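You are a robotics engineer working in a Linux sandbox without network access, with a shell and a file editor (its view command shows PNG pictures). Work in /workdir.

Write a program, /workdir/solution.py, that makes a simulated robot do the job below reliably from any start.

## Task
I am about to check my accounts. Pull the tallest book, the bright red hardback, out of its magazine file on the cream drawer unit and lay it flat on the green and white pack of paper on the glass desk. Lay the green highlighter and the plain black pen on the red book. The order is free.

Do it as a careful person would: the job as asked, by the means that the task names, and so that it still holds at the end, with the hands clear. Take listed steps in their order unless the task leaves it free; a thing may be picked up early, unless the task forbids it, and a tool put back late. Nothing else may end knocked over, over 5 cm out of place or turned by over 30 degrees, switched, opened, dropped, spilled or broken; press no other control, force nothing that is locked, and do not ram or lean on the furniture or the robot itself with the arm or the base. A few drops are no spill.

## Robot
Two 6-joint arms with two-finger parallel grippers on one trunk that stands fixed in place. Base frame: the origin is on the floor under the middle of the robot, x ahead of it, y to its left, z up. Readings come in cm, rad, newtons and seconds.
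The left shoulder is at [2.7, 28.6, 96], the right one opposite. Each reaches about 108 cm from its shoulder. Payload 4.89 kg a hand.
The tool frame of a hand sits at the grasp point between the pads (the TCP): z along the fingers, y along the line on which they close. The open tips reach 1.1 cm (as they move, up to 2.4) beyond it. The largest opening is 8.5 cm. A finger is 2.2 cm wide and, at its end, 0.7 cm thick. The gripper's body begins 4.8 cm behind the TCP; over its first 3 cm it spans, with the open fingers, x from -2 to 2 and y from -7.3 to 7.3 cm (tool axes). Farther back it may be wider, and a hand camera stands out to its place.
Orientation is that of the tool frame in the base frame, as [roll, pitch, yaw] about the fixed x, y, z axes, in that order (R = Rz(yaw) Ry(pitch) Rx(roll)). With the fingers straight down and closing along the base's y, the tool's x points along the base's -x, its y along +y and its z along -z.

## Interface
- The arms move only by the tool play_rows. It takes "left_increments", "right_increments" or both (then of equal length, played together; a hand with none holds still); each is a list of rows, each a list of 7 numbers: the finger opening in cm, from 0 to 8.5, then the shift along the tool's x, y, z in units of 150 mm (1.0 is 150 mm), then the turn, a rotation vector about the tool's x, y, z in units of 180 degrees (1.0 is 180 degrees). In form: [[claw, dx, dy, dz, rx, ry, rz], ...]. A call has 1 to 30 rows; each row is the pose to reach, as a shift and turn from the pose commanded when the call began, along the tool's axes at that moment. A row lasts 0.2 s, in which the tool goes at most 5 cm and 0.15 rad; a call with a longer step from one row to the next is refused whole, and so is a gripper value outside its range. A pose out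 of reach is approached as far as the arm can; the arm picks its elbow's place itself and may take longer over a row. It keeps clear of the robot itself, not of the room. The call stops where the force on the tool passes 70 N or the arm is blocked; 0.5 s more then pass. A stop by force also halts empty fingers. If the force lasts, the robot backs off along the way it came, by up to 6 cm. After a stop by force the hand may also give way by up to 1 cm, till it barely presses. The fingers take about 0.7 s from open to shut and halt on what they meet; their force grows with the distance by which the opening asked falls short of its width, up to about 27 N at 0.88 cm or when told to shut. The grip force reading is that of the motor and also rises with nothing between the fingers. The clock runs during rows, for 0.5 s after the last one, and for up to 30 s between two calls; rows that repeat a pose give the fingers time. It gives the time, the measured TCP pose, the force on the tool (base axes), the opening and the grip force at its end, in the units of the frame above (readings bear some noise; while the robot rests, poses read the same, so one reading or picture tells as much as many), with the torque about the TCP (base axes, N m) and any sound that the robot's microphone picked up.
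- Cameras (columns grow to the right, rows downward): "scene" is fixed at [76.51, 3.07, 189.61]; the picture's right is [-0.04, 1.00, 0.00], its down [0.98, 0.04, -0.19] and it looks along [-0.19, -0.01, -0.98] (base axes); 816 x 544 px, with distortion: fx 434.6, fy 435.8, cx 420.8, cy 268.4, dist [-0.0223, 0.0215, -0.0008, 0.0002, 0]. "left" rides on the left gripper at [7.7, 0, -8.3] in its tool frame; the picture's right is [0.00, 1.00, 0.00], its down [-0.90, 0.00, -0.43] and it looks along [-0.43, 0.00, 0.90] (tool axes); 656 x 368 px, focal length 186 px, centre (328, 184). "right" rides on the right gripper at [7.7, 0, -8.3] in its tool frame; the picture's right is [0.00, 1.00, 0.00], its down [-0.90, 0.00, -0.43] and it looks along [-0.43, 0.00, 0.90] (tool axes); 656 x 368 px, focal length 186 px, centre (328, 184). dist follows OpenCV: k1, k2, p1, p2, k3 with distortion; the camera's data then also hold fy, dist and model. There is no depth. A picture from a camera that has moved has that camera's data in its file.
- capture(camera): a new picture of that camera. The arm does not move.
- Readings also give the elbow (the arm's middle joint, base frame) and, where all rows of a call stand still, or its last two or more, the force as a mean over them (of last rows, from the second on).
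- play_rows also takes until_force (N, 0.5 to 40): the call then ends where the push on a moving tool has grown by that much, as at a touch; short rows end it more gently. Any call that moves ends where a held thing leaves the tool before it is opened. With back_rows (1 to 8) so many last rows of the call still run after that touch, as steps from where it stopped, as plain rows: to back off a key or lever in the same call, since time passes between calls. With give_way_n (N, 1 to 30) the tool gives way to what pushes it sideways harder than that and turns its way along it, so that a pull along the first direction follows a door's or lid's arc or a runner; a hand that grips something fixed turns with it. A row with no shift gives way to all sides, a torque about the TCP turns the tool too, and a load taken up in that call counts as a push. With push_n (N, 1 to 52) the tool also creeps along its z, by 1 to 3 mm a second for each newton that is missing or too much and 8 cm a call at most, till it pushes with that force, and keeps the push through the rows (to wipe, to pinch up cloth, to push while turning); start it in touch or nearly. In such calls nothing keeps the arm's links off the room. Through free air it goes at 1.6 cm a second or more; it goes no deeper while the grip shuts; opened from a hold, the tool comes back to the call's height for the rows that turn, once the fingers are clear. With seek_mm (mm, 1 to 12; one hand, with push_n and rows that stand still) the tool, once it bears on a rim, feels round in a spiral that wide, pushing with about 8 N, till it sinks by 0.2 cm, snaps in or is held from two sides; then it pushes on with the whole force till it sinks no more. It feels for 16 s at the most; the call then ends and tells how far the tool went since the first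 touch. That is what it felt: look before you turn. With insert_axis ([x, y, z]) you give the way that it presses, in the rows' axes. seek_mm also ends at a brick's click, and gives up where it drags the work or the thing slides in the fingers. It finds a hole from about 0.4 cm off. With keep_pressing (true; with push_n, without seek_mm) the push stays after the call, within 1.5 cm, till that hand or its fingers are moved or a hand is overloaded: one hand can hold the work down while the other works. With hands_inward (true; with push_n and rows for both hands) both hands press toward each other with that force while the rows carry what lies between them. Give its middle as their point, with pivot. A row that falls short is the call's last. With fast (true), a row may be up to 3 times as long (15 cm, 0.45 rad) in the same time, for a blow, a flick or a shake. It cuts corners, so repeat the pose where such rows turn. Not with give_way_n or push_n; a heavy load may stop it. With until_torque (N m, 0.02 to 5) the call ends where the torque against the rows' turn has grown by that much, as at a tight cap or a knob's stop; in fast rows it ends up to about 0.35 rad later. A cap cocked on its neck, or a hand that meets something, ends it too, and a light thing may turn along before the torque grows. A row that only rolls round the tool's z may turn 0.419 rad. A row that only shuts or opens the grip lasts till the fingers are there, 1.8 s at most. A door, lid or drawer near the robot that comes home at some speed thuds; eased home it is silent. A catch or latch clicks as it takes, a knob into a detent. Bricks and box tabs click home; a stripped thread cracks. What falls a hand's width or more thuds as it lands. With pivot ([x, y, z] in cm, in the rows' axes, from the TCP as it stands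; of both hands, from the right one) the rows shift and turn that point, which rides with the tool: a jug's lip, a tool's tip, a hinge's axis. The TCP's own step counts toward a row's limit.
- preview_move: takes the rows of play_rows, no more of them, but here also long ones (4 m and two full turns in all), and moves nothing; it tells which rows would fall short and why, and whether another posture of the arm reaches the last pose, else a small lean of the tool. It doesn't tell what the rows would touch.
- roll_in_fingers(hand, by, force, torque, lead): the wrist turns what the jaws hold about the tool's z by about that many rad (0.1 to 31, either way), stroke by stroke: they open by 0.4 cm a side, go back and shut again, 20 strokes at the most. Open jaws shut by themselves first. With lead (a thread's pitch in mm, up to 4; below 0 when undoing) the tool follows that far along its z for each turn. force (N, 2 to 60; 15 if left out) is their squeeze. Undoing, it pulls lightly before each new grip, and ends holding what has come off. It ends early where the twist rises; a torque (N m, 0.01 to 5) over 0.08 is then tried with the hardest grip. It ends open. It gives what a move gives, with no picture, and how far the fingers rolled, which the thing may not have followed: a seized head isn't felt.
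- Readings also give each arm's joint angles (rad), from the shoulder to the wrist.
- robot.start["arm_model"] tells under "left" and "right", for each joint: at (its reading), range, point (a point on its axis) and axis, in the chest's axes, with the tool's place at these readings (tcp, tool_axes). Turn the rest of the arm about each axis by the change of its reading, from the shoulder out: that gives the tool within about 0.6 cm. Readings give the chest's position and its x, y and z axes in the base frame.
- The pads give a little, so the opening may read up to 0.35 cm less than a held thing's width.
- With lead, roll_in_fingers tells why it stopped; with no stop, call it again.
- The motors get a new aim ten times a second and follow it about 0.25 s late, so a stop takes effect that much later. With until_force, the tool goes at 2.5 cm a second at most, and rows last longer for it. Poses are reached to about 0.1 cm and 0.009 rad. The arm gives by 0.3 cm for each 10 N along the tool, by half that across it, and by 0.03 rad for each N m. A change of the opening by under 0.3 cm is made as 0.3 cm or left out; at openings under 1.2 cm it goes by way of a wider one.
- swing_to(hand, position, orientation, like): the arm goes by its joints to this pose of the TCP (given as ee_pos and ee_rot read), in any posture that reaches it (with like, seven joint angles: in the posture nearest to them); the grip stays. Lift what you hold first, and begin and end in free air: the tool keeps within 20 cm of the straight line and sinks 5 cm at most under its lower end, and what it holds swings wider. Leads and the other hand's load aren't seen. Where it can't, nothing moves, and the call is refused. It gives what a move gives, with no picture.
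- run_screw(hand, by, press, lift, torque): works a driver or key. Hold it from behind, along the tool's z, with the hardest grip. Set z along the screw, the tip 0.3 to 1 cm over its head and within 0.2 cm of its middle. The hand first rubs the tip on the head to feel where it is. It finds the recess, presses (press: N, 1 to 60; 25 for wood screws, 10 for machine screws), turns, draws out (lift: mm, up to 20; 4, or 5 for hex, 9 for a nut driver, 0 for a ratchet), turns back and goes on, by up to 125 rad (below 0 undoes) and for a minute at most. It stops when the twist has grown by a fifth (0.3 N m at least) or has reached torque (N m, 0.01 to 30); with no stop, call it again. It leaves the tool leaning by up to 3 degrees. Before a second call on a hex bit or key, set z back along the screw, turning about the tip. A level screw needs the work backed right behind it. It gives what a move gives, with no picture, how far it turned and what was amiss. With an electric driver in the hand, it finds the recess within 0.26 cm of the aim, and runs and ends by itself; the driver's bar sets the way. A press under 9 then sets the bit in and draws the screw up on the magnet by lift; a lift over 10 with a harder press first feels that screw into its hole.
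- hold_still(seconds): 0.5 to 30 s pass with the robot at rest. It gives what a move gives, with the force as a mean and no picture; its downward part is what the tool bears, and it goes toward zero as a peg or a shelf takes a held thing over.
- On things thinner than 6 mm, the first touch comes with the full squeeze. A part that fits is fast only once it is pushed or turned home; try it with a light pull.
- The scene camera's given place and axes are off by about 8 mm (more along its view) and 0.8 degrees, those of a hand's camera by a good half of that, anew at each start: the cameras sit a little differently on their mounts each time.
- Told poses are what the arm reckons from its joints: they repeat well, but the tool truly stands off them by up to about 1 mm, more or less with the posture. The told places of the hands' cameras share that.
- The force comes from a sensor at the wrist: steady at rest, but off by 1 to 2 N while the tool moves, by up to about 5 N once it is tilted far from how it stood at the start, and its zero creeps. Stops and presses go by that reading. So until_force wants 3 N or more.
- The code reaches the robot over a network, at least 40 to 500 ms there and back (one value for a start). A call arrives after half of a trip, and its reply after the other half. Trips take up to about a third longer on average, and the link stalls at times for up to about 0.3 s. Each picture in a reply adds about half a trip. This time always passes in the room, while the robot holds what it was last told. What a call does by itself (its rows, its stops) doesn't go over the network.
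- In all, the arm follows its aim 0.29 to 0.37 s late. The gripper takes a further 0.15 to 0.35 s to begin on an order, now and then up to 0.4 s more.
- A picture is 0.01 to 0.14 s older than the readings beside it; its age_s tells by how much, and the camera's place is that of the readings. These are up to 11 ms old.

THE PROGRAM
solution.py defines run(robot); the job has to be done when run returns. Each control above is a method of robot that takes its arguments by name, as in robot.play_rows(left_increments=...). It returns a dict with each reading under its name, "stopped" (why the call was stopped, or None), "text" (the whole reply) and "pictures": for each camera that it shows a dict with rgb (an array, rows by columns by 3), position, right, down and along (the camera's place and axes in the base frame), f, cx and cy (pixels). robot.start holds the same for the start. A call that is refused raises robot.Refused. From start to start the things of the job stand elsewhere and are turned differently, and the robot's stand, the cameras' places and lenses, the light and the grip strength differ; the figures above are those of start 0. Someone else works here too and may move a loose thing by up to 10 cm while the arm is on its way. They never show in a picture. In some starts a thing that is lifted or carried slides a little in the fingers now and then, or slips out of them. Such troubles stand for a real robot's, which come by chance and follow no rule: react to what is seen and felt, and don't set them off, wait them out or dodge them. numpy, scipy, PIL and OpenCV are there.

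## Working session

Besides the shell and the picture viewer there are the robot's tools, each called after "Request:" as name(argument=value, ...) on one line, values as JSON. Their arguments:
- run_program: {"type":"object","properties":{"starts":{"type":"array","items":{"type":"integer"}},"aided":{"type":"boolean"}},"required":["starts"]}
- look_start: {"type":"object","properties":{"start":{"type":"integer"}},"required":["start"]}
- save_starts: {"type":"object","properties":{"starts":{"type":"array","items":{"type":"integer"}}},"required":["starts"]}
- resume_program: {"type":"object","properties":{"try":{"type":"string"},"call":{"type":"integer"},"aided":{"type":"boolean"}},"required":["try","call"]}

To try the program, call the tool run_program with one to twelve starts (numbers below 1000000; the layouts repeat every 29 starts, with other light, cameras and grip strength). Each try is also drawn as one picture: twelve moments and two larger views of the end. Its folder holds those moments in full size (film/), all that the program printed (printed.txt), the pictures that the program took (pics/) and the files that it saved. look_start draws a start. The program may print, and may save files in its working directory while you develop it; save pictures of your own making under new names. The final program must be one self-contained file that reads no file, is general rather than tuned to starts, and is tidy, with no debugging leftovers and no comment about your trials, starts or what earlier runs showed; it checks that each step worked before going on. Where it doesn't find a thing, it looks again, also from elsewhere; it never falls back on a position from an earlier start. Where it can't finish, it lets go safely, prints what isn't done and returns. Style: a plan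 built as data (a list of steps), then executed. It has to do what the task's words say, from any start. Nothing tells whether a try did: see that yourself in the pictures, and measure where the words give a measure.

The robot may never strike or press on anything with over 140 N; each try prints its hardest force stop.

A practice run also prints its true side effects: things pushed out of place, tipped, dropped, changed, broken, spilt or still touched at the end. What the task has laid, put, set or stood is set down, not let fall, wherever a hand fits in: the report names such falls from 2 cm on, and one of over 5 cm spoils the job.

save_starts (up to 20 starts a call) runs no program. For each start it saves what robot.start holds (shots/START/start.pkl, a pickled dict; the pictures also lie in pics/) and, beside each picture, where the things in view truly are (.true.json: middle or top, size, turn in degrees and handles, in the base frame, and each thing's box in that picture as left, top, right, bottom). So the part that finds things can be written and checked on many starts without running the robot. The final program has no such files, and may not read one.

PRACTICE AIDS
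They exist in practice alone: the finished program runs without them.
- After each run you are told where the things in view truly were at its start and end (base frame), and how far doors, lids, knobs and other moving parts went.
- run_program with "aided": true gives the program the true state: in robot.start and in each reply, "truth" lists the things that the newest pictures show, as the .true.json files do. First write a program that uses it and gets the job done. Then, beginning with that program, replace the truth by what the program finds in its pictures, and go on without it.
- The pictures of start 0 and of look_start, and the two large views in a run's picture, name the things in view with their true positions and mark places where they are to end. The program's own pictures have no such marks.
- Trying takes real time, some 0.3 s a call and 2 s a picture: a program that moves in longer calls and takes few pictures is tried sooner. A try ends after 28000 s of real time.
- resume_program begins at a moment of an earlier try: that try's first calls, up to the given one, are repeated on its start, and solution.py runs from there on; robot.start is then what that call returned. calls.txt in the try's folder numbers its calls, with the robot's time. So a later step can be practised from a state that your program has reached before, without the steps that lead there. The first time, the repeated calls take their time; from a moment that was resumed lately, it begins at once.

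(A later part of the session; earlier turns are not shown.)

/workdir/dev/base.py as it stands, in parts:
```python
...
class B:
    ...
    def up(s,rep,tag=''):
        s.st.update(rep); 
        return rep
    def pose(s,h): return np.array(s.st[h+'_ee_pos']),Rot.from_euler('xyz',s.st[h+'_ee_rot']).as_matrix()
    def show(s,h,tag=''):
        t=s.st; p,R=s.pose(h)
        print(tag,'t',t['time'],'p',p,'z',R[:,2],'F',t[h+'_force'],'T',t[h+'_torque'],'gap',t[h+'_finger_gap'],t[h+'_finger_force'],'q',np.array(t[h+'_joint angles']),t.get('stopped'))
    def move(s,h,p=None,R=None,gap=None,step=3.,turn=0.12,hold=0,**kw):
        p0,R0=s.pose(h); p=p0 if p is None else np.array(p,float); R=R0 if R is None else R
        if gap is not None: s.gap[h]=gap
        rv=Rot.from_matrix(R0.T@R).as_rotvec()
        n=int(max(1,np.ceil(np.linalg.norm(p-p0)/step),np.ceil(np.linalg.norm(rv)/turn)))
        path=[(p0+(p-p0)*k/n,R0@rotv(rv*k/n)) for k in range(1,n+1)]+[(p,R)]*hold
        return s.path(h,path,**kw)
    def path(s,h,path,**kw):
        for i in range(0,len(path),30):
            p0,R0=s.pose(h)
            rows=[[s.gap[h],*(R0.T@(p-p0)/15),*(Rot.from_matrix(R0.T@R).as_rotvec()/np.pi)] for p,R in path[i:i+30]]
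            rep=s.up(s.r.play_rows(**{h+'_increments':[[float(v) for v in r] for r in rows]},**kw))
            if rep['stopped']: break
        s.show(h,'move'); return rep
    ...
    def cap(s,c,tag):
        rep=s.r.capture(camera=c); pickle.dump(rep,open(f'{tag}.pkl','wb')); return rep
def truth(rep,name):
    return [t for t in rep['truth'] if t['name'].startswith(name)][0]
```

View /workdir/v/a.jpg

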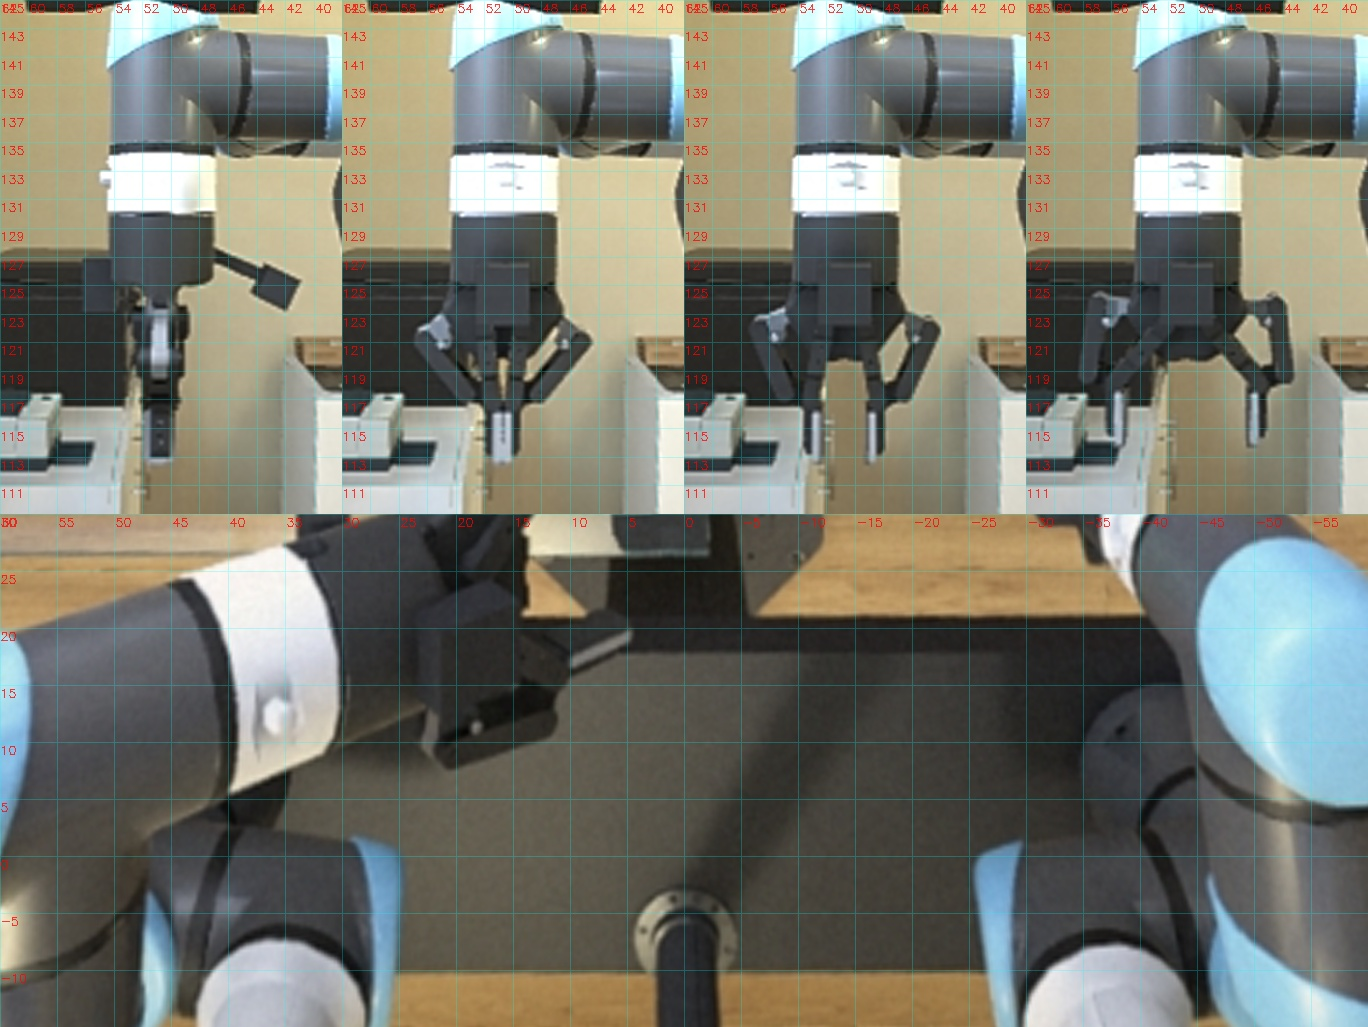

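```bash
cd /workdir/dev; cat > model.py <<'E'
import numpy as np
from scipy.spatial.transform import Rotation as Rot
np.set_printoptions(precision=2,suppress=True,linewidth=200)
UP=np.array([0,0,1.])
def frame(z,x):
    z=np.array(z,float); z/=np.linalg.norm(z); x=np.array(x,float); x-=z*(x@z); x/=np.linalg.norm(x)
    return np.column_stack([x,np.cross(z,x),z])
def rotv(v): return Rot.from_rotvec(v).as_matrix()
def solve(hand,p,R):
    m=np.array([1,1 if hand=='right' else -1,1.])
    x,z=R[:,0]*m,R[:,2]*m; base=np.array([6,-42,96.])
    W=p*m-24.2*z; w=W-base
    rho=np.hypot(w[0],w[1])
    q1=np.arctan2(w[1],w[0])-np.arcsin(min(1,13.4/rho))
    e=np.array([np.cos(q1),np.sin(q1),0]); l=np.cross(UP,e)
    q6=np.arccos(z@l); phi=np.arctan2(z@e,-z[2]); d=np.cos(phi)*e+np.sin(phi)*UP
    v=w-10*d; a,b=v@e,v[2]; r=np.hypot(a,b)
    c=(r*r-42.5**2-39.2**2)/(2*42.5*39.2)
    q4=np.arccos(np.clip(c,-1,1)); q2=np.arctan2(a,b)-np.arctan2(39.2*np.sin(q4),42.5+39.2*np.cos(q4))
    q5=(phi+q2+q4+1.3)%(2*np.pi)-1.3
    q7=np.arctan2(np.cross(-d,x)@z,-d@x)
    el=base+42.5*(np.sin(q2)*e+np.cos(q2)*UP); w1=W-10*d
    segs=[(base+13.8*l,el+13.8*l,6),(el+13.8*l,el-1*l,6),(el+.7*l,w1-12.7*l,4.5),(w1-14.5*l,w1+1.5*l,4.2),(w1-2*d,W,4.2),(W-2.5*z,W+10.5*z,4.)]
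    S=np.vstack([np.c_[np.linspace(a,b,n)*m,np.full(n,rad)] for (a,b,rad),n in zip(segs,[8,4,12,6,4,5])])
    return np.array([q1,q2,0,q4,q5,q6,q7]),81.7-r,S
def hand_balls(g):
    h=g/2; pts=[]
    for s in(-1,1):
        for x in (-.75,.75): pts+=[(x,s*(h+.35),z,.4) for z in (1.95,.8,-.6)]
        k=np.array([s*(5.4+.14*g),-6.3-.2*g]); j=np.array([s*(h+1.5),-2.3])
        for x in(-.9,.9): pts+=[(x,*(j+(k-j)*t),.9) for t in np.linspace(0,1,5)]
        pts+=[(0,s*2,-7.5,2.3)]
    pts+=[(0,0,-11.5,3.8),(8.3,0,-9.6,2.),(5.5,0,-11,1.),(-4.3,0,-9.4,1.7),(-4.3,0,-11,1.7)]
    return np.array(pts)
def box(x0,x1,y0,y1,z0,z1): return (np.array([x0+x1,y0+y1,z0+z1])/2,np.eye(3),np.array([x1-x0,y1-y0,z1-z0])/2)
def bdist(S,b):
    c,R,h=b; q=np.abs((S[:,:3]-c)@R)-h
    return np.linalg.norm(np.maximum(q,0),axis=1)+np.minimum(q.max(1),0)-S[:,3]
def room(ox,oy):
    o=np.array([ox,oy,0])
    t=np.radians(61); yaw=np.radians(-115); Rt=rotv([0,0,yaw])@rotv([t,0,0])
    r=dict(desk=box(25.5,100,-1,140,78,80),unit=box(60,103,-30,-2,0,69),filelow=box(77,102,-25,-4.9,69,85.3),books=box(77.8,102,-25,-4.9,69,101),
      tablet=(np.array([99.5,10.4,94.1]),Rt,np.array([11,15,1])),monitor=box(90,100,32,95,85,128),mouse=box(57,69,43,51,80,84.2),phone=box(66,84,19,33,80,81),wall=box(108,130,-100,100,0,250))
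    r={k:(v[0]+o,v[1],v[2]) for k,v in r.items()}
    r['beam']=box(-10,18,-55,55,70,79.75); r['mast']=box(-10,-4,-3,3,80,200); r['lbase']=box(-3,14,22,50,80,103)
    return r
def check(hand,p,R,g,rm):
    q,sl,S=solve(hand,p,R); H=hand_balls(g); H=np.c_[p+H[:,:3]@R.T,H[:,3]]
    A=np.vstack([S,H]); d={k:bdist(A,b).min() for k,b in rm.items()}
    ks=sorted(d,key=d.get)[:2]
    return q,sl,' '.join('%s %.1f'%(k,d[k]) for k in ks)
E
cat > t2.py <<'E'
from model import *
print(solve('right',np.array([88.41,-7.8,121.97]),frame([.819,0,-.574],[1,0,1]))[:2], solve('left',np.array([50.04,5.01,130.88]),frame([0,-.75,-.66],[0,1,0]))[:2])
for th in (45,48,50,52,55):
    t=np.radians(th); R=frame([np.sin(t),0,-np.cos(t)],[1,0,1])
    print(th,[round(solve('right',np.array([x,-2.8,121.2]),R)[1],1) for x in (93.5,93,92)])
def toolR(u,w,th):
    t=np.radians(th); return frame(np.sin(t)*u-np.cos(t)*w, np.cos(t)*u+np.sin(t)*w)
for name,c,yaw,o in [('x0',(50,18),180,(0,0)),('x9',(50,6.3),180,(0,0)),('x21',(50,23),180,(0,5)),('x4',(55,23),180,(5,5)),('y3',(53.2,17.9),-88,(0,0)),('y15',(49.5,10.5),-107,(0,0)),('y2',(52.3,7.5),-82,(0,-5))]:
    wf=np.array([np.cos(np.radians(yaw)),np.sin(np.radians(yaw)),0]); u=np.cross(wf,UP); rm=room(*o)
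    foot=np.r_[c,85.2]-14*wf
    for th in ([52,35,20,0] if name[0]=='x' else [52,20,0,-30]):
        print(name,'theta',th)
        for el,tilt in [(90,90),(45,45),(12,12),(0,12)]:
            e=np.radians(el); w=np.cos(e)*wf+np.sin(e)*UP; n=np.cross(u,w)
            p=foot+33.8*w+(0.8 if el else 1.3)*n
            e=np.radians(tilt); w=np.cos(e)*wf+np.sin(e)*UP
            q,sl,s=check('right',p,toolR(u,w,th),1.6 if el else 2.8,rm); print('    ',el,p,q,'%.1f'%sl,s)
E
python3 t2.py | head -120
```

```text
(array([ 0.31,  0.63,  0.  ,  1.01,  2.57,  1.82, -2.96]), np.float64(10.117797508002838)) (array([ 0.12, -0.06,  0.  ,  1.45,  1.52,  0.73, -1.39]), np.float64(20.437917300645488))
45 [np.float64(1.3), np.float64(1.7), np.float64(2.5)]
48 [np.float64(2.2), np.float64(2.6), np.float64(3.4)]
50 [np.float64(2.8), np.float64(3.2), np.float64(4.0)]
52 [np.float64(3.4), np.float64(3.8), np.float64(4.6)]
55 [np.float64(4.1), np.float64(4.5), np.float64(5.3)]
x0 theta 52
     90 [ 64.8  18.  119. ] [0.42 0.56 0.   1.09 2.12 0.77 2.2 ] 11.8 beam 10.2 mast 19.9
     45 [ 40.67  18.   109.67] [0.75 0.27 0.   2.01 3.38 1.29 2.1 ] 37.9 beam 10.2 mast 16.9
     12 [31.1  18.   93.01] [1.   0.83 0.   2.12 4.39 1.65 1.75] 41.7 beam 0.3 desk 4.6
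     0 [30.2 18.  86.5] [1.02 1.   0.   2.07 4.51 1.67 1.75] 39.8 beam -6.3 desk 0.7
x0 theta 35
     90 [ 64.8  18.  119. ] [0.48 0.63 0.   0.8  1.75 1.04 2.14] 6.4 beam 10.2 mast 19.4
     45 [ 40.67  18.   109.67] [0.88 0.24 0.   1.91 3.11 1.65 2.15] 34.5 beam 10.2 mast 17.1
     12 [31.1  18.   93.01] [1.16 0.82 0.   2.02 4.22 2.1  1.79] 38.3 beam 1.4 lbase 3.5
     0 [30.2 18.  86.5] [1.17 0.99 0.   1.98 4.33 2.11 1.8 ] 36.7 beam -5.1 desk -1.0
x0 theta 20
     90 [ 64.8  18.  119. ] [0.55 0.82 0.   0.36 1.37 1.27 2.15] 1.3 beam 10.2 mast 18.7
     45 [ 40.67  18.   109.67] [0.98 0.27 0.   1.78 2.83 1.94 2.25] 30.2 beam 10.2 mast 16.3
     12 [31.1  18.   93.01] [1.25 0.84 0.   1.9  4.   2.44 1.88] 34.1 mast 2.2 beam 2.4
     0 [30.2 18.  86.5] [1.27 0.99 0.   1.86 4.1  2.46 1.89] 32.7 beam -4.1 desk 0.7
x0 theta 0
     90 [ 64.8  18.  119. ] [0.64 1.   0.   0.   1.   1.57 2.21] -5.2 beam 10.2 mast 17.5
     45 [ 40.67  18.   109.67] [1.07 0.36 0.   1.55 2.36 2.24 2.48] 23.3 beam 10.2 mast 13.8
     12 [31.1  18.   93.01] [1.32 0.85 0.   1.76 3.46 2.82 2.26] 29.4 lbase -0.2 mast 0.5
     0 [30.2 18.  86.5] [1.34 0.98 0.   1.73 3.54 2.83 2.29] 28.6 beam -1.3 mast -1.0
x9 theta 52
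     90 [ 64.8   6.3 119. ] [0.26 0.38 0.   1.31 2.   0.7  1.97] 16.8 beam 10.2 mast 20.5
     45 [ 40.67   6.3  109.67] [0.52 0.05 0.   2.28 3.38 1.08 1.98] 47.5 beam 10.2 mast 20.5
     12 [31.1   6.3  93.01] [0.78 0.81 0.   2.43 4.69 1.43 1.72] 53.2 beam 0.3 desk 7.3
     0 [30.2  6.3 86.5] [0.8  1.04 0.   2.37 4.85 1.46 1.72] 50.7 beam -6.3 desk 0.7
x9 theta 35
     90 [ 64.8   6.3 119. ] [0.33 0.43 0.   1.08 1.74 1.   1.97] 11.7 beam 10.2 mast 20.3
     45 [ 40.67   6.3  109.67] [0.69 0.01 0.   2.19 3.15 1.5  2.04] 44.2 beam 10.2 mast 22.0
     12 [31.1   6.3  93.01] [1.01 0.77 0.   2.35 4.51 1.96 1.76] 50.1 beam 1.4 desk 7.6
     0 [30.2  6.3 86.5] [1.04 0.98 0.   2.29 4.66 1.98 1.77] 47.9 beam -5.1 desk 1.5
x9 theta 20
     90 [ 64.8   6.3 119. ] [0.41 0.53 0.   0.84 1.52 1.25 2.  ] 7.1 beam 10.2 mast 20.0
     45 [ 40.67   6.3  109.67] [0.83 0.03 0.   2.07 2.92 1.83 2.14] 40.0 beam 10.2 mast 18.8
     12 [31.1   6.3  93.01] [1.16 0.76 0.   2.23 4.28 2.35 1.84] 45.8 beam 2.3 mast 5.3
     0 [30.2  6.3 86.5] [1.18 0.95 0.   2.18 4.42 2.37 1.85] 43.9 beam -4.2 desk 2.0
x9 theta 0
     90 [ 64.8   6.3 119. ] [0.51 0.76 0.   0.38 1.14 1.57 2.08] 1.4 beam 10.2 mast 19.2
     45 [ 40.67   6.3  109.67] [0.96 0.13 0.   1.88 2.52 2.19 2.36] 33.3 beam 10.2 mast 17.1
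     12 [31.1   6.3  93.01] [1.26 0.75 0.   2.09 3.8  2.77 2.15] 40.5 mast 3.3 beam 4.2
     0 [30.2  6.3 86.5] [1.28 0.91 0.   2.05 3.9  2.78 2.18] 39.3 beam -2.1 mast 1.1
x21 theta 52
     90 [ 64.8  23.  119. ] [0.48 0.65 0.   0.95 2.14 0.8  2.28] 9.1 beam 10.2 mast 19.4
     45 [ 40.67  23.   109.67] [0.83 0.36 0.   1.88 3.35 1.35 2.13] 33.6 beam 10.2 mast 15.1
     12 [31.1  23.   93.01] [1.06 0.86 0.   1.98 4.28 1.71 1.75] 36.7 beam 0.3 lbase 3.1
     0 [30.2 23.  86.5] [1.07 1.02 0.   1.93 4.39 1.73 1.76] 35.1 beam -6.3 desk 0.7
x21 theta 35
     90 [ 64.8  23.  119. ] [0.54 0.75 0.   0.6  1.7  1.06 2.21] 3.7 beam 10.2 mast 18.8
     45 [ 40.67  23.   109.67] [0.94 0.34 0.   1.78 3.07 1.7  2.19] 30.2 beam 10.2 mast 14.7
     12 [31.1  23.   93.01] [1.2  0.87 0.   1.87 4.11 2.14 1.8 ] 33.3 beam 1.4 lbase 2.8
     0 [30.2 23.  86.5] [1.21 1.02 0.   1.83 4.21 2.15 1.81] 31.8 beam -5.1 desk -1.5
x21 theta 20
     90 [ 64.8  23.  119. ] [0.6  1.02 0.   0.   1.22 1.29 2.2 ] -1.5 beam 10.2 mast 18.1
     45 [ 40.67  23.   109.67] [1.03 0.37 0.   1.64 2.78 1.97 2.29] 25.9 beam 10.2 mast 13.6
     12 [31.1  23.   93.01] [1.28 0.89 0.   1.74 3.89 2.47 1.9 ] 29.1 mast 1.0 lbase 1.0
     0 [30.2 23.  86.5] [1.3  1.03 0.   1.7  3.98 2.49 1.91] 27.8 beam -4.1 mast 0.5
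x21 theta 0
     90 [ 64.8  23.  119. ] [0.68 1.02 0.   0.   1.02 1.57 2.25] -8.3 beam 10.2 mast 16.8
     45 [ 40.67  23.   109.67] [1.11 0.47 0.   1.39 2.28 2.26 2.53] 18.9 beam 10.2 mast 10.8
     12 [31.1  23.   93.01] [1.34 0.91 0.   1.6  3.32 2.83 2.3 ] 24.7 lbase -5.2 mast -0.7
     0 [30.2 23.  86.5] [1.36 1.03 0.   1.57 3.39 2.84 2.33] 24.0 lbase -5.2 mast -1.7
x4 theta 52
     90 [ 69.8  23.  119. ] [0.45 0.77 0.   0.73 2.02 0.78 2.24] 5.4 beam 10.2 mast 19.6
     45 [ 45.67  23.   109.67] [0.76 0.41 0.   1.81 3.32 1.29 2.1 ] 31.1 beam 10.2 mast 15.6
     12 [36.1  23.   93.01] [0.96 0.87 0.   1.94 4.25 1.62 1.74] 35.3 beam 1.0 desk 4.8
     0 [35.2 23.  86.5] [0.98 1.03 0.   1.89 4.36 1.63 1.74] 33.8 beam -3.5 desk 0.7
x4 theta 35
     90 [ 69.8  23.  119. ] [0.51 0.99 0.   0.16 1.47 1.05 2.17] 0.2 beam 10.2 mast 19.1
     45 [ 45.67  23.   109.67] [0.87 0.39 0.   1.72 3.05 1.64 2.14] 28.2 beam 10.2 mast 14.4
     12 [36.1  23.   93.01] [1.1  0.88 0.   1.85 4.1  2.05 1.78] 32.4 beam 1.4 desk 3.8
     0 [35.2 23.  86.5] [1.12 1.02 0.   1.8  4.21 2.06 1.78] 31.0 beam -5.1 desk -0.3
x4 theta 20
     90 [ 69.8  23.  119. ] [0.57 1.04 0.   0.   1.23 1.28 2.17] -4.7 beam 10.2 mast 18.5
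     45 [ 45.67  23.   109.67] [0.96 0.42 0.   1.58 2.78 1.92 2.23] 24.2 beam 10.2 mast 13.1
     12 [36.1  23.   93.01] [1.2  0.91 0.   1.72 3.91 2.39 1.86] 28.3 beam 2.3 lbase 2.9
     0 [35.2 23.  86.5] [1.21 1.04 0.   1.68 4.   2.4  1.86] 27.1 beam -4.2 desk 1.1
x4 theta 0
     90 [ 69.8  23.  119. ] [0.65 1.04 0.   0.   1.04 1.57 2.22] -11.3 beam 10.2 mast 17.3
     45 [ 45.67  23.   109.67] [1.04 0.51 0.   1.34 2.32 2.23 2.45] 17.5 beam 10.2 mast 10.5
     12 [36.1  23.   93.01] [1.27 0.94 0.   1.55 3.44 2.77 2.15] 23.2 lbase -5.2 mast 1.5
     0 [35.2 23.  86.5] [1.28 1.06 0.   1.52 3.52 2.78 2.18] 22.5 lbase -5.2 beam -2.1
y3 theta 52
     90 [ 52.68  32.69 119.  ] [0.72 1.12 0.   0.   0.34 1.05 0.47] -20.7 beam 10.2 monitor 13.9
     45 [ 53.53   8.57 109.67] [ 0.37  0.87  0.    0.58  0.51  0.83 -0.45] 3.4 beam 10.2 books 15.9
     12 [53.86 -0.98 93.01] [ 0.2   0.92  0.    1.07  0.6   0.76 -1.27] 11.4 books -1.6 filelow 7.2
     0 [53.89 -1.89 86.5 ] [ 0.18  0.99  0.    1.11  0.72  0.78 -1.27] 12.3 books -1.7 filelow 0.9
y3 theta 20
     90 [ 52.68  32.69 119.  ] [0.79 1.04 0.   0.   0.78 1.33 0.73] -13.7 beam 10.2 mast 14.7
     45 [ 53.53   8.57 109.67] [0.35 0.4  0.   1.37 1.59 0.74 0.09] 18.3 beam 10.2 mast 20.3
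     12 [53.86 -0.98 93.01] [ 0.1   0.58  0.    1.71  1.32  0.35 -0.92] 27.9 books 10.0 desk 10.0
     0 [53.89 -1.89 86.5 ] [ 0.08  0.68  0.    1.74  1.43  0.36 -0.95] 28.8 desk 4.0 books 10.0
y3 theta 0
     90 [ 52.68  32.69 119.  ] [0.86 1.02 0.   0.   1.02 1.57 0.82] -8.7 beam 10.2 mast 13.4
     45 [ 53.53   8.57 109.67] [0.38 0.26 0.   1.67 2.25 0.84 0.47] 26.7 beam 10.2 mast 20.1
     12 [53.86 -0.98 93.01] [0.08 0.59 0.   2.12 2.91 0.21 0.21] 41.6 beam 10.2 desk 10.4
     0 [53.89 -1.89 86.5 ] [0.06 0.73 0.   2.12 2.97 0.21 0.13] 41.6 desk 4.0 beam 10.2
y3 theta -30
     90 [ 52.68  32.69 119.  ] [0.97 1.05 0.   0.   1.38 1.99 0.87] -0.5 beam 10.2 mast 10.5
     45 [ 53.53   8.57 109.67] [0.51 0.21 0.   1.92 3.   1.25 0.84] 34.7 beam 10.2 mast 19.2
     12 [53.86 -0.98 93.01] [0.18 0.78 0.   2.19 4.25 0.69 1.24] 44.2 desk 9.8 beam 10.2
     0 [53.89 -1.89 86.5 ] [0.15 0.96 0.   2.15 4.38 0.67 1.23] 42.7 desk 4.0 beam 10.2
y15 theta 52
     90 [ 53.83  24.65 119.  ] [0.6  1.07 0.   0.   0.4  0.91 0.65] -10.7 beam 10.2 mast 18.2
     45 [ 46.77   1.57 109.67] [ 0.25  0.38  0.    1.4   0.98  0.68 -0.26] 19.2 beam 10.2 mast 20.5
     12 [43.98 -7.57 93.01] [ 0.03  0.53  0.    1.79  0.98  0.6  -1.22] 30.6 beam 10.2 desk 12.1
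     0 [43.71 -8.43 86.5 ] [ 0.01  0.64  0.    1.83  1.12  0.62 -1.22] 31.9 desk 6.9 beam 10.2
y15 theta 20
     90 [ 53.83  24.65 119.  ] [0.7  1.   0.   0.   0.8  1.28 0.97] -6.5 beam 10.2 mast 16.6
     45 [ 46.77   1.57 109.67] [0.26 0.06 0.   1.87 2.02 0.73 0.46] 33.0 beam 10.2 mast 20.5
     12 [43.98 -7.57 93.01] [-0.07  0.25  0.    2.37  2.05  0.23 -0.51] 50.7 beam 10.2 desk 12.0
     0 [43.71 -8.43 86.5 ] [-0.09  0.44  0.    2.39  2.18  0.25 -0.59] 51.6 desk 6.9 beam 10.2
y15 theta 0
     90 [ 53.83  24.65 119.  ] [0.78 0.98 0.   0.   0.98 1.57 1.08] -3.5 beam 10.2 mast 14.9
     45 [ 46.77   1.57 109.67] [ 0.35 -0.03  0.    2.04  2.56  0.97  0.82] 38.9 beam 10.2 mast 20.6
     12 [43.98 -7.57 93.01] [-0.05  0.66  0.    2.54  4.05  0.32  0.88] 57.3 beam 10.2 desk 12.0
```

```bash
cd /workdir/dev; cat > t3.py <<'E'
from model import *
def toolR(u,w,th):
    t=np.radians(th); return frame(np.sin(t)*u-np.cos(t)*w, -(np.cos(t)*u+np.sin(t)*w))
def clear(p,R,g,rm):
    q,sl,S=solve('right',p,R); H=hand_balls(g); H=np.c_[p+H[:,:3]@R.T,H[:,3]]
    A=np.vstack([S,H]); d={k:bdist(A,b).min() for k,b in rm.items()}; k=min(d,key=d.get)
    return q,sl,k,d[k]
for name,c,yaw,o in [('x0',(50,18),180,(0,0)),('x9',(50,6.3),180,(0,0)),('x4',(55,23),180,(5,5)),('xn',(42,24),180,(0,0)),('xl',(50,33),180,(0,5)),('y3',(53.2,17.9),-88,(0,0)),('y15',(49.5,10.5),-107,(0,0)),('y2',(52.3,7.5),-82,(0,-5)),('yl',(53,27),-82,(0,0))]:
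    wf=np.array([np.cos(np.radians(yaw)),np.sin(np.radians(yaw)),0]); u=np.cross(wf,UP); rm=room(*o)
    foot=np.r_[c,85.2]-14.5*wf
    print(name)
    for th in ([52,35,20] if name[0]=='x' else [20,0,-20,-40]):
        s='  th %3d slack at el'%th
        L=33.8 if th==52 else 32.5
        for el in (90,75,60,45):
            e=np.radians(el); w=np.cos(e)*wf+np.sin(e)*UP
            q,sl,k,d=clear(foot+L*w+.8*np.cross(u,w),toolR(u,w,th),1.6,rm); s+=' %5.1f'%sl
        for tau in (15,25,35,45):
            e=np.radians(tau); w=np.cos(e)*wf+np.sin(e)*UP; g=3.5
            p=foot+34.3*wf-(34.3-L)*w+g/2*np.cross(u,w)
            q,sl,k,d=clear(p,toolR(u,w,th),g,rm); s+=' | %s %.1f q5 %.1f q6 %.1f'%(k,d,q[4],q[5])
        print(s)
E
python3 t3.py
```

```text
x0
  th  52 slack at el  11.4  20.8  29.9  37.6 | beam -5.2 q5 4.5 q6 1.6 | beam -2.7 q5 4.3 q6 1.6 | beam -0.3 q5 4.2 q6 1.5 | beam 1.9 q5 4.1 q6 1.4
  th  35 slack at el   6.7  16.6  26.2  34.3 | beam -4.0 q5 4.3 q6 2.1 | beam -0.7 q5 4.1 q6 2.0 | desk 2.3 q5 3.9 q6 1.9 | desk 1.8 q5 3.8 q6 1.8
  th  20 slack at el   1.7  11.9  21.7  30.1 | beam -2.8 q5 4.0 q6 2.4 | beam 1.5 q5 3.8 q6 2.3 | desk 2.3 q5 3.6 q6 2.2 | desk 1.8 q5 3.4 q6 2.0
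x9
  th  52 slack at el  16.4  27.0  37.6  47.2 | beam -5.2 q5 4.8 q6 1.4 | beam -2.6 q5 4.6 q6 1.4 | beam -0.2 q5 4.5 q6 1.3 | beam 2.0 q5 4.3 q6 1.2
  th  35 slack at el  12.1  23.1  34.1  44.0 | beam -4.1 q5 4.6 q6 1.9 | beam -0.7 q5 4.4 q6 1.8 | desk 2.3 q5 4.2 q6 1.7 | desk 1.8 q5 4.0 q6 1.6
  th  20 slack at el   7.6  18.8  29.9  39.9 | beam -3.0 q5 4.4 q6 2.3 | beam 1.2 q5 4.1 q6 2.2 | desk 2.3 q5 3.9 q6 2.1 | desk 1.8 q5 3.7 q6 1.9
x4
  th  52 slack at el   5.1  14.4  23.3  30.9 | beam -2.3 q5 4.3 q6 1.6 | beam -0.8 q5 4.2 q6 1.6 | beam 1.3 q5 4.1 q6 1.5 | desk 2.9 q5 3.9 q6 1.4
  th  35 slack at el   0.5  10.4  19.9  27.9 | beam -4.1 q5 4.1 q6 2.0 | beam -0.7 q5 4.0 q6 1.9 | desk 2.3 q5 3.8 q6 1.8 | desk 1.8 q5 3.6 q6 1.7
  th  20 slack at el  -4.4   5.8  15.6  24.0 | beam -2.9 q5 3.9 q6 2.4 | beam 1.4 q5 3.7 q6 2.3 | desk 2.3 q5 3.5 q6 2.1 | desk 1.8 q5 3.3 q6 2.0
xn
  th  52 slack at el  13.6  21.7  29.4  35.5 | beam -5.2 q5 4.3 q6 1.9 | beam -2.6 q5 4.2 q6 1.8 | beam -0.3 q5 4.1 q6 1.7 | beam 1.9 q5 4.0 q6 1.6
  th  35 slack at el   8.6  17.2  25.2  31.7 | beam -3.9 q5 4.1 q6 2.2 | lbase -0.9 q5 3.9 q6 2.2 | lbase -0.2 q5 3.8 q6 2.1 | lbase 1.0 q5 3.6 q6 1.9
  th  20 slack at el   3.1  11.9  20.2  27.1 | mast -3.1 q5 3.8 q6 2.6 | lbase -1.8 q5 3.6 q6 2.4 | lbase -1.3 q5 3.4 q6 2.3 | lbase -0.9 q5 3.2 q6 2.1
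xl
  th  52 slack at el   2.6  10.7  18.3  24.4 | beam -5.2 q5 4.1 q6 1.8 | beam -2.7 q5 4.0 q6 1.7 | beam -0.3 q5 3.9 q6 1.7 | beam 1.9 q5 3.8 q6 1.6
  th  35 slack at el  -2.1   6.5  14.6  21.1 | beam -4.0 q5 3.9 q6 2.2 | lbase -1.3 q5 3.8 q6 2.1 | lbase -0.4 q5 3.6 q6 2.0 | lbase 1.3 q5 3.5 q6 1.9
  th  20 slack at el  -7.4   1.5   9.9  16.8 | lbase -6.9 q5 3.7 q6 2.5 | lbase -6.2 q5 3.5 q6 2.4 | lbase -5.9 q5 3.3 q6 2.2 | lbase -3.0 q5 3.1 q6 2.1
y3
  th  20 slack at el -13.4  -2.4   8.5  18.2 | desk 3.1 q5 1.6 q6 0.4 | desk 2.8 q5 1.9 q6 0.5 | desk 2.3 q5 2.0 q6 0.6 | desk 1.8 q5 2.0 q6 0.8
  th   0 slack at el  -8.4   3.5  15.4  26.5 | desk 3.3 q5 3.1 q6 0.3 | desk 2.9 q5 3.0 q6 0.4 | desk 2.4 q5 2.8 q6 0.6 | desk 1.9 q5 2.7 q6 0.8
  th -20 slack at el  -2.9   9.0  21.0  32.2 | desk 3.1 q5 4.1 q6 0.5 | desk 2.8 q5 3.8 q6 0.7 | desk 2.3 q5 3.6 q6 0.8 | desk 1.8 q5 3.4 q6 1.0
  th -40 slack at el   2.4  13.6  24.9  35.4 | desk 2.8 q5 4.4 q6 1.0 | desk 2.8 q5 4.3 q6 1.1 | desk 2.3 q5 4.1 q6 1.2 | desk 1.9 q5 3.9 q6 1.3
y15
  th  20 slack at el  -6.2   6.7  20.0  32.8 | desk 5.1 q5 2.5 q6 0.3 | desk 4.9 q5 2.6 q6 0.4 | desk 4.9 q5 2.6 q6 0.6 | desk 5.1 q5 2.6 q6 0.7
  th   0 slack at el  -3.2  10.4  24.5  38.4 | desk 5.1 q5 4.2 q6 0.4 | desk 4.9 q5 3.8 q6 0.5 | desk 4.9 q5 3.5 q6 0.7 | desk 5.0 q5 3.3 q6 0.9
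  th -20 slack at el   0.2  13.7  27.7  41.5 | beam 4.0 q5 4.7 q6 0.8 | beam 4.4 q5 4.4 q6 0.9 | desk 4.9 q5 4.1 q6 1.1 | desk 5.1 q5 3.8 q6 1.2
  th -40 slack at el   3.8  16.5  29.5  42.1 | beam -0.1 q5 4.8 q6 1.4 | beam -0.0 q5 4.6 q6 1.5 | beam 2.0 q5 4.4 q6 1.6 | beam 4.5 q5 4.2 q6 1.7
y2
  th  20 slack at el  -5.7   3.5  12.1  19.2 | desk 4.2 q5 1.2 q6 0.6 | desk 3.9 q5 1.5 q6 0.7 | desk 3.7 q5 1.7 q6 0.8 | desk 3.8 q5 1.8 q6 0.9
  th   0 slack at el   0.4  10.4  20.2  29.0 | desk 4.2 q5 1.9 q6 0.3 | desk 3.9 q5 2.2 q6 0.5 | desk 3.8 q5 2.3 q6 0.6 | desk 3.9 q5 2.4 q6 0.8
  th -20 slack at el   6.8  17.2  27.6  37.2 | desk 4.2 q5 3.5 q6 0.3 | desk 3.9 q5 3.3 q6 0.4 | desk 3.7 q5 3.2 q6 0.6 | desk 3.8 q5 3.2 q6 0.8
  th -40 slack at el  13.1  23.1  33.2  42.5 | desk 4.2 q5 4.4 q6 0.6 | desk 3.9 q5 4.2 q6 0.7 | desk 3.8 q5 4.0 q6 0.8 | desk 3.9 q5 3.9 q6 1.0
yl
  th  20 slack at el -19.8  -8.9   1.8  11.3 | desk 1.5 q5 1.6 q6 0.3 | desk 2.4 q5 1.8 q6 0.5 | desk 2.3 q5 1.9 q6 0.6 | desk 1.8 q5 1.9 q6 0.8
  th   0 slack at el -14.4  -2.8   8.8  19.5 | desk 1.6 q5 3.1 q6 0.3 | desk 2.7 q5 2.9 q6 0.5 | desk 2.4 q5 2.8 q6 0.6 | desk 1.9 q5 2.7 q6 0.8
  th -20 slack at el  -8.7   2.9  14.5  25.1 | desk 1.5 q5 3.9 q6 0.6 | desk 2.4 q5 3.7 q6 0.7 | desk 2.3 q5 3.5 q6 0.8 | desk 1.8 q5 3.3 q6 1.0
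  th -40 slack at el  -3.3   7.6  18.5  28.3 | desk 1.1 q5 4.3 q6 1.0 | desk 1.8 q5 4.1 q6 1.1 | desk 2.3 q5 3.9 q6 1.2 | desk 1.9 q5 3.7 q6 1.3
```

```bash
cd /workdir/dev; cat > e4.py <<'E'
UP=np.array([0,0,1.])
def toolR(u,w,th):
    t=np.radians(th); return frame(np.sin(t)*u-np.cos(t)*w, -(np.cos(t)*u+np.sin(t)*w))
def hd(a): return np.array([np.cos(np.radians(a)),np.sin(np.radians(a)),0])
def tip(g): return float(np.interp(g,[0,1.6,3,5,7,8.5],[2.3,2.35,2.3,2.1,1.65,1.1]))
def tb(b,tag):
    rep=b.cap('scene',tag)
    print('   ',tag,[(t['name'][:4],t['centre'],t.get('yaw'),t.get('tilt'),t.get('foot_top_z'),t.get('now')) for t in rep['truth'] if t['name'].startswith(('red h','ream'))])
    return rep
def run(robot):
    b=B(robot); h='right'
    c=np.array(truth(robot.start,'red hard')['centre'])
    b.move('left',[42,58,122],frame([0,-.3,-.95],[0,1,0]))
    X=hd(0); R=toolR(X,UP,52)
    b.move(h,[c[0]-22,c[1],118],R,step=4.5)
    b.move(h,[c[0]-5,c[1],111],gap=3.6,step=4); b.cap(h,'a')
    g=np.array([c[0]-2.0,c[1],103.45])
    b.move(h,g,step=1.5); b.cap(h,'b')
    b.move(h,gap=0,hold=1)
    b.move(h,g+[0,0,3],step=.8,hold=2)
    b.move(h,g+[0,0,18],step=1.5)
    b.move(h,g+[-27,0,19],step=2); rep=tb(b,'c')
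    rm=truth(rep,'ream'); rc=np.r_[rm['centre'][:2],85.2]
    psi=(rm['yaw']-140)%180+140
    yaw=psi-90
    y1=min(yaw,135); th2=float(np.interp(psi,[180,270],[35,-20]))
    spot=rc+(5*hd(psi) if psi>225 else 0)
    u=hd(y1); g1=spot-2*u+UP*34.15
    b.move(h,g1+UP*3,toolR(u,UP,52),step=2,turn=.1,hold=2)
    b.move(h,g1-UP*1.5,step=.3,until_force=5)
    tb(b,'d'); b.cap('left','e')
    p=b.pose(h)[0]; b.move(h,p,gap=2.2,hold=3)
    # regrasp
    depth=1.3
    g2=spot+UP*(34.3-depth)-u*0.5*np.sin(np.radians(th2))
    b.move(h,g2,toolR(u,UP,th2),step=.3,turn=.08)
    b.move(h,gap=0,hold=1); tb(b,'f'); b.cap(h,'g')
    p,R=b.pose(h)
    Bk=np.column_stack([u,UP,np.cross(u,UP)]); foot=spot-0.8*Bk[:,2]
    pb=Bk.T@(p-foot); Rb=Bk.T@R
    def at(foot,yaw,el):
        u=hd(yaw); wf=np.cross(UP,u); e=np.radians(el); w=np.cos(e)*wf+np.sin(e)*UP
        M=np.column_stack([u,w,np.cross(u,w)]); return foot+M@pb,M@Rb
    b.move(h,p+UP*1.5,step=.5,hold=2)
    wf=hd(psi); f2=rc-13.8*wf
    b.path(h,[at(foot+(f2-foot)*t+UP*1.5,y1+(yaw-y1)*t,90-18*t) for t in np.linspace(0,1,16)[1:]]+[at(f2+UP*1.5,yaw,72)]*2)
    tb(b,'h')
    b.move(h,at(f2-UP*1,yaw,72)[0],step=.3,until_force=3)
    tau=38 if psi<225 else 25
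    for e0,e1 in((72,55),(55,tau)):
        b.path(h,[at(f2,yaw,e) for e in np.linspace(e0,e1,8)[1:]]+[at(f2,yaw,e1)]*2)
    tb(b,'i'); b.cap('left','j')
    p0,R0=b.pose(h); e=np.radians(tau); w=np.cos(e)*wf+np.sin(e)*UP; n=np.cross(hd(yaw),w)
    gmax=6.
    els=np.linspace(tau,-1.0,28)[1:]
    for part in (els[:9],els[9:18],els[18:]):
        p1,R1=b.pose(h); rows=[]
        for el in part:
            gp=1.6+(gmax-1.6)*min(1,(tau-el)/tau*1.3)
            e=np.radians(el); w2=np.cos(e)*wf+np.sin(e)*UP
            p=p0+34.3*(w2-w)+n*(gp-1.6)/2+R0[:,2]*(2.35-tip(gp))
            rows.append([gp,*(R1.T@(p-p1)/15),0,0,0])
        b.up(robot.play_rows(right_increments=[[float(v) for v in r] for r in rows+rows[-1:]*2])); b.show(h,'hinge'); b.gap[h]=gp
        tb(b,'k%d'%el); b.cap('left','l%d'%el); b.cap('right','r%d'%el)
    p=b.pose(h)[0]
    b.move(h,p+wf*4.5+UP*1.5,step=.5); b.move(h,p+wf*6+UP*15); tb(b,'m')
E
sed -i "s/print(tag,'t',t\['time'\],'p',p,'z',R\[:,2\],'F'/print(tag,t['time'],p,'F'/" base.py
cat base.py e4.py > ../solution.py
```

```text
(no output)
```

Request:
run_program(starts=[0,3], aided=true)

```text
start 0: the program ran to its end; ended at 73 s after 43 calls; force stops 0; side effects: none; picture: runs/007_start0/film.png
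truly, at the start (base frame, cm): red hardback notebook middle [89.0, -7.8, 86.4], turned 0.0 degrees; ream of paper middle [50.0, 18.0, 82.6], turned 0.0 degrees; plain black pen middle [68.9, -19.1, 69.7], turned 73.0 degrees; highlighter middle [81.4, 7.2, 80.8], turned 51.0 degrees
truly, at the end (base frame, cm): red hardback notebook middle [47.4, 18.1, 86.0], turned 90.0 degrees; ream of paper middle [50.0, 18.0, 82.6], turned 0.0 degrees; plain black pen middle [68.9, -19.1, 69.7], turned 73.0 degrees; highlighter middle [81.4, 7.2, 80.8], turned 51.0 degrees; red hardback notebook cover middle [47.3, 18.4, 86.7], turned to -0.0 degrees (shut 0.0, open 185.0)
truly, parts that move: red hardback notebook cover turns from 0 (shut) to 185 (open) degrees: -0 at the start, -0 to -0 on the way, -0 at the end; maroon notebook cover turns from 0 (shut) to 180 (open) degrees: 0 at the start, 0 to 0 on the way, 0 at the end; lilac notebook cover turns from 0 (shut) to 180 (open) degrees: 0 at the start, 0 to 0 on the way, 0 at the end; white notebook cover turns from 0 (shut) to 180 (open) degrees: 0 at the start, 0 to 0 on the way, 0 at the end; red diary cover turns from 0 (shut) to 185 (open) degrees: -0 at the start, -0 to -0 on the way, -0 at the end; pink exercise book cover turns from 0 (shut) to 185 (open) degrees: -0 at the start, -0 to -0 on the way, -0 at the end; tablet cover turns from 0 (shut) to 180 (open) degrees: -0 at the start, -0 to -0 on the way, -0 at the end; yellow order book cover turns from 0 (shut) to 185 (open) degrees: -0 at the start, -0 to -0 on the way, -0 at the end
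move 44.5 [ 54.31  17.69 118.34] F [-2.8, -0.7, -8.8] T [0.05, 0.06, -0.18] gap 1.6 26.7 q [ 0.61  0.33  0.    1.36  2.29  1.24 -0.96] None
    h [('red ', [59.0, 18.1, 103.2], 90.0, 73, [86.6, 119.8], None), ('ream', [50.0, 18.0, 82.6], 0.0, 0, [80.0, 85.2], None), ('red ', [59.7, 18.4, 103.4], None, None, None, -0.0)]
move 47.3 [ 54.28  17.65 116.87] F [-3.4, -0.5, -6.6] T [0.33, -0.06, -0.16] gap 1.6 27.0 q [ 0.61  0.33  0.    1.4   2.33  1.24 -0.96] stopped in row 8 (right hand): the force on the tool changed by as much as was asked; the commanded pose now lies on the row's line, as far along as the tool got
move 50.0 [ 45.41  17.78 112.75] F [-4.7, 1.4, -3.3] T [-0.18, -0.32, -0.43] gap 1.6 26.8 q [ 0.77  0.23  0.    1.76  2.83  1.49 -0.96] None
move 52.9 [ 38.21  17.67 106.15] F [-6.1, 0.6, -3.2] T [-0.09, -0.56, -0.54] gap 1.56 26.7 q [ 0.94  0.31  0.    2.01  3.35  1.75 -1.04] None
    i [('red ', [50.7, 18.1, 96.4], 90.0, 38, [85.2, 107.6], None), ('ream', [50.0, 18.0, 82.6], 0.0, 0, [80.0, 85.2], None), ('red ', [51.1, 18.4, 97.0], None, None, None, -0.0)]
hinge 57.0 [ 34.81  17.75 100.21] F [-6.9, 1.4, -3.5] T [-0.07, -0.49, -0.59] gap 3.4 1.4 q [ 1.    0.4   0.    2.08  3.5   1.79 -1.  ] None
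    k25 [('red ', [48.7, 18.1, 93.1], 90.0, 25, [85.2, 101.0], None), ('ream', [50.0, 18.0, 82.6], 0.0, 0, [80.0, 85.2], None), ('red ', [49.0, 18.4, 93.8], None, None, None, -0.0)]
hinge 61.5 [33.06 17.84 93.52] F [-6.1, 1.2, -4.1] T [-0.1, -0.47, -0.47] gap 5.37 1.4 q [ 1.03  0.55  0.    2.12  3.68  1.82 -0.99] None
    k12 [('red ', [47.6, 18.1, 89.4], 90.0, 11, [85.2, 93.5], None), ('ream', [50.0, 18.0, 82.6], 0.0, 0, [80.0, 85.2], None), ('red ', [47.7, 18.4, 90.0], None, None, None, -0.0)]
hinge 66.0 [32.65 17.97 85.98] F [-4.7, 1.4, -0.1] T [-0.1, -0.38, -0.51] gap 5.95 0.0 q [ 1.04  0.74  0.    2.11  3.85  1.83 -0.98] None
    k-1 [('red ', [47.4, 18.1, 86.0], 90.0, 0, [85.2, 86.8], None), ('ream', [50.0, 18.0, 82.6], 0.0, 0, [80.0, 85.2], None), ('red ', [47.3, 18.4, 86.7], None, None, None, -0.0)]
move 70.4 [28.07 17.95 87.55] F [-4.6, 1.5, -0.9] T [-0.03, -0.47, -0.52] gap 5.95 0.0 q [ 1.13  0.69  0.    2.14  3.82  1.9  -0.93] None
move 72.3 [ 26.67  17.96 100.89] F [-4.7, 0.9, -0.7] T [-0.03, -0.41, -0.46] gap 5.95 0.1 q [ 1.16  0.35  0.    2.13  3.46  1.93 -0.92] None
    m [('red ', [47.4, 18.1, 86.0], 90.0, 0, [85.2, 86.8], None), ('ream', [50.0, 18.0, 82.6], 0.0, 0, [80.0, 85.2], None), ('red ', [47.3, 18.4, 86.7], None, None, None, -0.0)]

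start 3: the program ran to its end; ended at 66 s after 43 calls; force stops 0; side effects: none; picture: runs/007_start3/film.png
truly, at the start (base frame, cm): red hardback notebook middle [89.0, -7.8, 86.4], turned 0.0 degrees; ream of paper middle [53.2, 17.9, 82.6], turned 92.0 degrees; plain black pen middle [66.5, -23.9, 69.7], turned 161.0 degrees; highlighter middle [76.3, 8.1, 80.8], turned -88.0 degrees
truly, at the end (base frame, cm): red hardback notebook middle [53.4, 14.8, 86.0], turned -178.0 degrees; ream of paper middle [53.2, 17.9, 82.6], turned 92.0 degrees; plain black pen middle [66.5, -23.9, 69.7], turned 161.0 degrees; highlighter middle [76.3, 8.1, 80.8], turned -88.0 degrees; red hardback notebook cover middle [53.1, 14.7, 86.7], turned to -0.0 degrees (shut 0.0, open 185.0); plastic folder middle [89.2, -5.3, 85.1], turned 0.0 degrees; maroon notebook middle [89.4, -6.1, 84.9], turned 0.0 degrees; lilac notebook middle [89.1, -9.9, 85.0], turned -1.0 degrees; maroon notebook cover middle [89.8, -6.7, 85.0], turned to 0.0 degrees (shut 0.0, open 180.0); white notebook middle [89.3, -13.3, 84.3], turned 0.0 degrees; lilac notebook cover middle [89.8, -10.9, 84.8], turned to 0.0 degrees (shut 0.0, open 180.0); white notebook cover middle [89.9, -14.3, 84.4], turned to 0.0 degrees (shut 0.0, open 180.0); red diary middle [88.2, -17.9, 82.1], turned 0.0 degrees; black hardback notebook middle [86.7, -20.4, 80.6], turned 0.0 degrees; pink exercise book middle [88.2, -19.0, 81.7], turned 0.0 degrees; red diary cover middle [88.5, -18.7, 82.1], turned to -0.0 degrees (shut 0.0, open 185.0)
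truly, parts that move: red hardback notebook cover turns from 0 (shut) to 185 (open) degrees: -0 at the start, -0 to -0 on the way, -0 at the end; maroon notebook cover turns from 0 (shut) to 180 (open) degrees: 0 at the start, 0 to 0 on the way, 0 at the end; lilac notebook cover turns from 0 (shut) to 180 (open) degrees: 0 at the start, 0 to 0 on the way, 0 at the end; white notebook cover turns from 0 (shut) to 180 (open) degrees: 0 at the start, 0 to 0 on the way, 0 at the end; red diary cover turns from 0 (shut) to 185 (open) degrees: -0 at the start, -0 to -0 on the way, -0 at the end; pink exercise book cover turns from 0 (shut) to 185 (open) degrees: -0 at the start, -0 to -0 on the way, -0 at the end; tablet cover turns from 0 (shut) to 180 (open) degrees: -0 at the start, -0 to -0 on the way, -0 at the end; yellow order book cover turns from 0 (shut) to 185 (open) degrees: -0 at the start, -0 to -0 on the way, -0 at the end
6] None
move 43.7 [ 52.86  22.18 118.42] F [0.5, 2.0, -9.8] T [-0.6, 0.03, -0.11] gap 1.57 24.7 q [ 0.78  0.48  0.    1.05  1.99  1.6  -2.35] None
    h [('red ', [52.9, 26.9, 103.2], -178.0, 73, [86.6, 119.9], None), ('ream', [53.2, 17.9, 82.6], 92.0, 0, [80.0, 85.2], None), ('red ', [52.6, 27.6, 103.5], None, None, None, -0.0)]
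move 46.0 [ 52.77  22.16 116.94] F [0.5, 1.0, -5.9] T [-0.56, 0.17, -0.06] gap 1.57 25.1 q [ 0.78  0.47  0.    1.1   2.04  1.59 -2.35] stopped in row 8 (right hand): the force on the tool changed by as much as was asked; the commanded pose now lies on the row's line, as far along as the tool got
move 48.5 [ 53.08  13.32 112.78] F [0.8, 2.2, -4.4] T [-0.2, 0.1, 0.04] gap 1.57 24.8 q [ 0.58  0.25  0.    1.63  2.52  1.29 -2.38] None
move 51.0 [53.62  1.94 99.96] F [0.7, 4.5, -5.0] T [-0.13, -0.05, -0.23] gap 1.57 24.9 q [ 0.23  0.41  0.    2.17  3.47  0.7  -2.28] None
    i [('red ', [53.3, 16.5, 93.2], -178.0, 25, [85.2, 101.2], None), ('ream', [53.2, 17.9, 82.6], 92.0, 0, [80.0, 85.2], None), ('red ', [53.0, 16.7, 93.9], None, None, None, -0.0)]
hinge 54.3 [53.67  0.67 95.85] F [1.3, 3.7, -4.8] T [-0.1, 0.13, -0.14] gap 3.48 1.6 q [ 0.2   0.49  0.    2.2   3.56  0.69 -2.31] None
    k16 [('red ', [53.4, 15.5, 90.8], -178.0, 16, [85.2, 96.4], None), ('ream', [53.2, 17.9, 82.6], 92.0, 0, [80.0, 85.2], None), ('red ', [53.0, 15.6, 91.5], None, None, None, -0.0)]
hinge 57.6 [53.79  0.2  91.69] F [0.8, 3.2, -4.6] T [-0.1, 0.11, -0.2] gap 5.67 2.9 q [ 0.19  0.6   0.    2.2   3.67  0.68 -2.32] None
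    k7 [('red ', [53.4, 14.9, 88.2], -178.0, 8, [85.2, 91.3], None), ('ream', [53.2, 17.9, 82.6], 92.0, 0, [80.0, 85.2], None), ('red ', [53.1, 14.9, 88.9], None, None, None, -0.0)]
hinge 61.0 [53.9   0.08 86.76] F [1.1, 4.8, -1.4] T [-0.09, 0.14, -0.13] gap 6.08 0.1 q [ 0.19  0.74  0.    2.19  3.79  0.67 -2.33] None
    k-1 [('red ', [53.4, 14.8, 86.0], -178.0, 0, [85.2, 86.8], None), ('ream', [53.2, 17.9, 82.6], 92.0, 0, [80.0, 85.2], None), ('red ', [53.1, 14.7, 86.7], None, None, None, -0.0)]
move 64.2 [54.05 -4.47 88.2 ] F [1.3, 5.3, -1.0] T [-0.16, 0.15, -0.15] gap 6.08 0.1 q [ 0.08  0.66  0.    2.27  3.69  0.59 -2.45] None
move 65.9 [ 54.11  -5.85 101.77] F [1.3, 5.4, -1.5] T [-0.11, 0.14, -0.17] gap 6.08 0.2 q [ 0.05  0.26  0.    2.26  3.25  0.57 -2.49] None
    m [('red ', [53.4, 14.8, 86.0], -178.0, 0, [85.2, 86.8], None), ('ream', [53.2, 17.9, 82.6], 92.0, 0, [80.0, 85.2], None), ('red ', [53.1, 14.7, 86.7], None, None, None, -0.0)]
```

```bash
cd /workdir/dev; cat > quiet.py <<'E'
import builtins
_log=open('log.txt','w')
def print(*a): builtins.print(*a,file=_log,flush=True)
E
cat quiet.py base.py e4.py > ../solution.py
```

```text
(no output)
```

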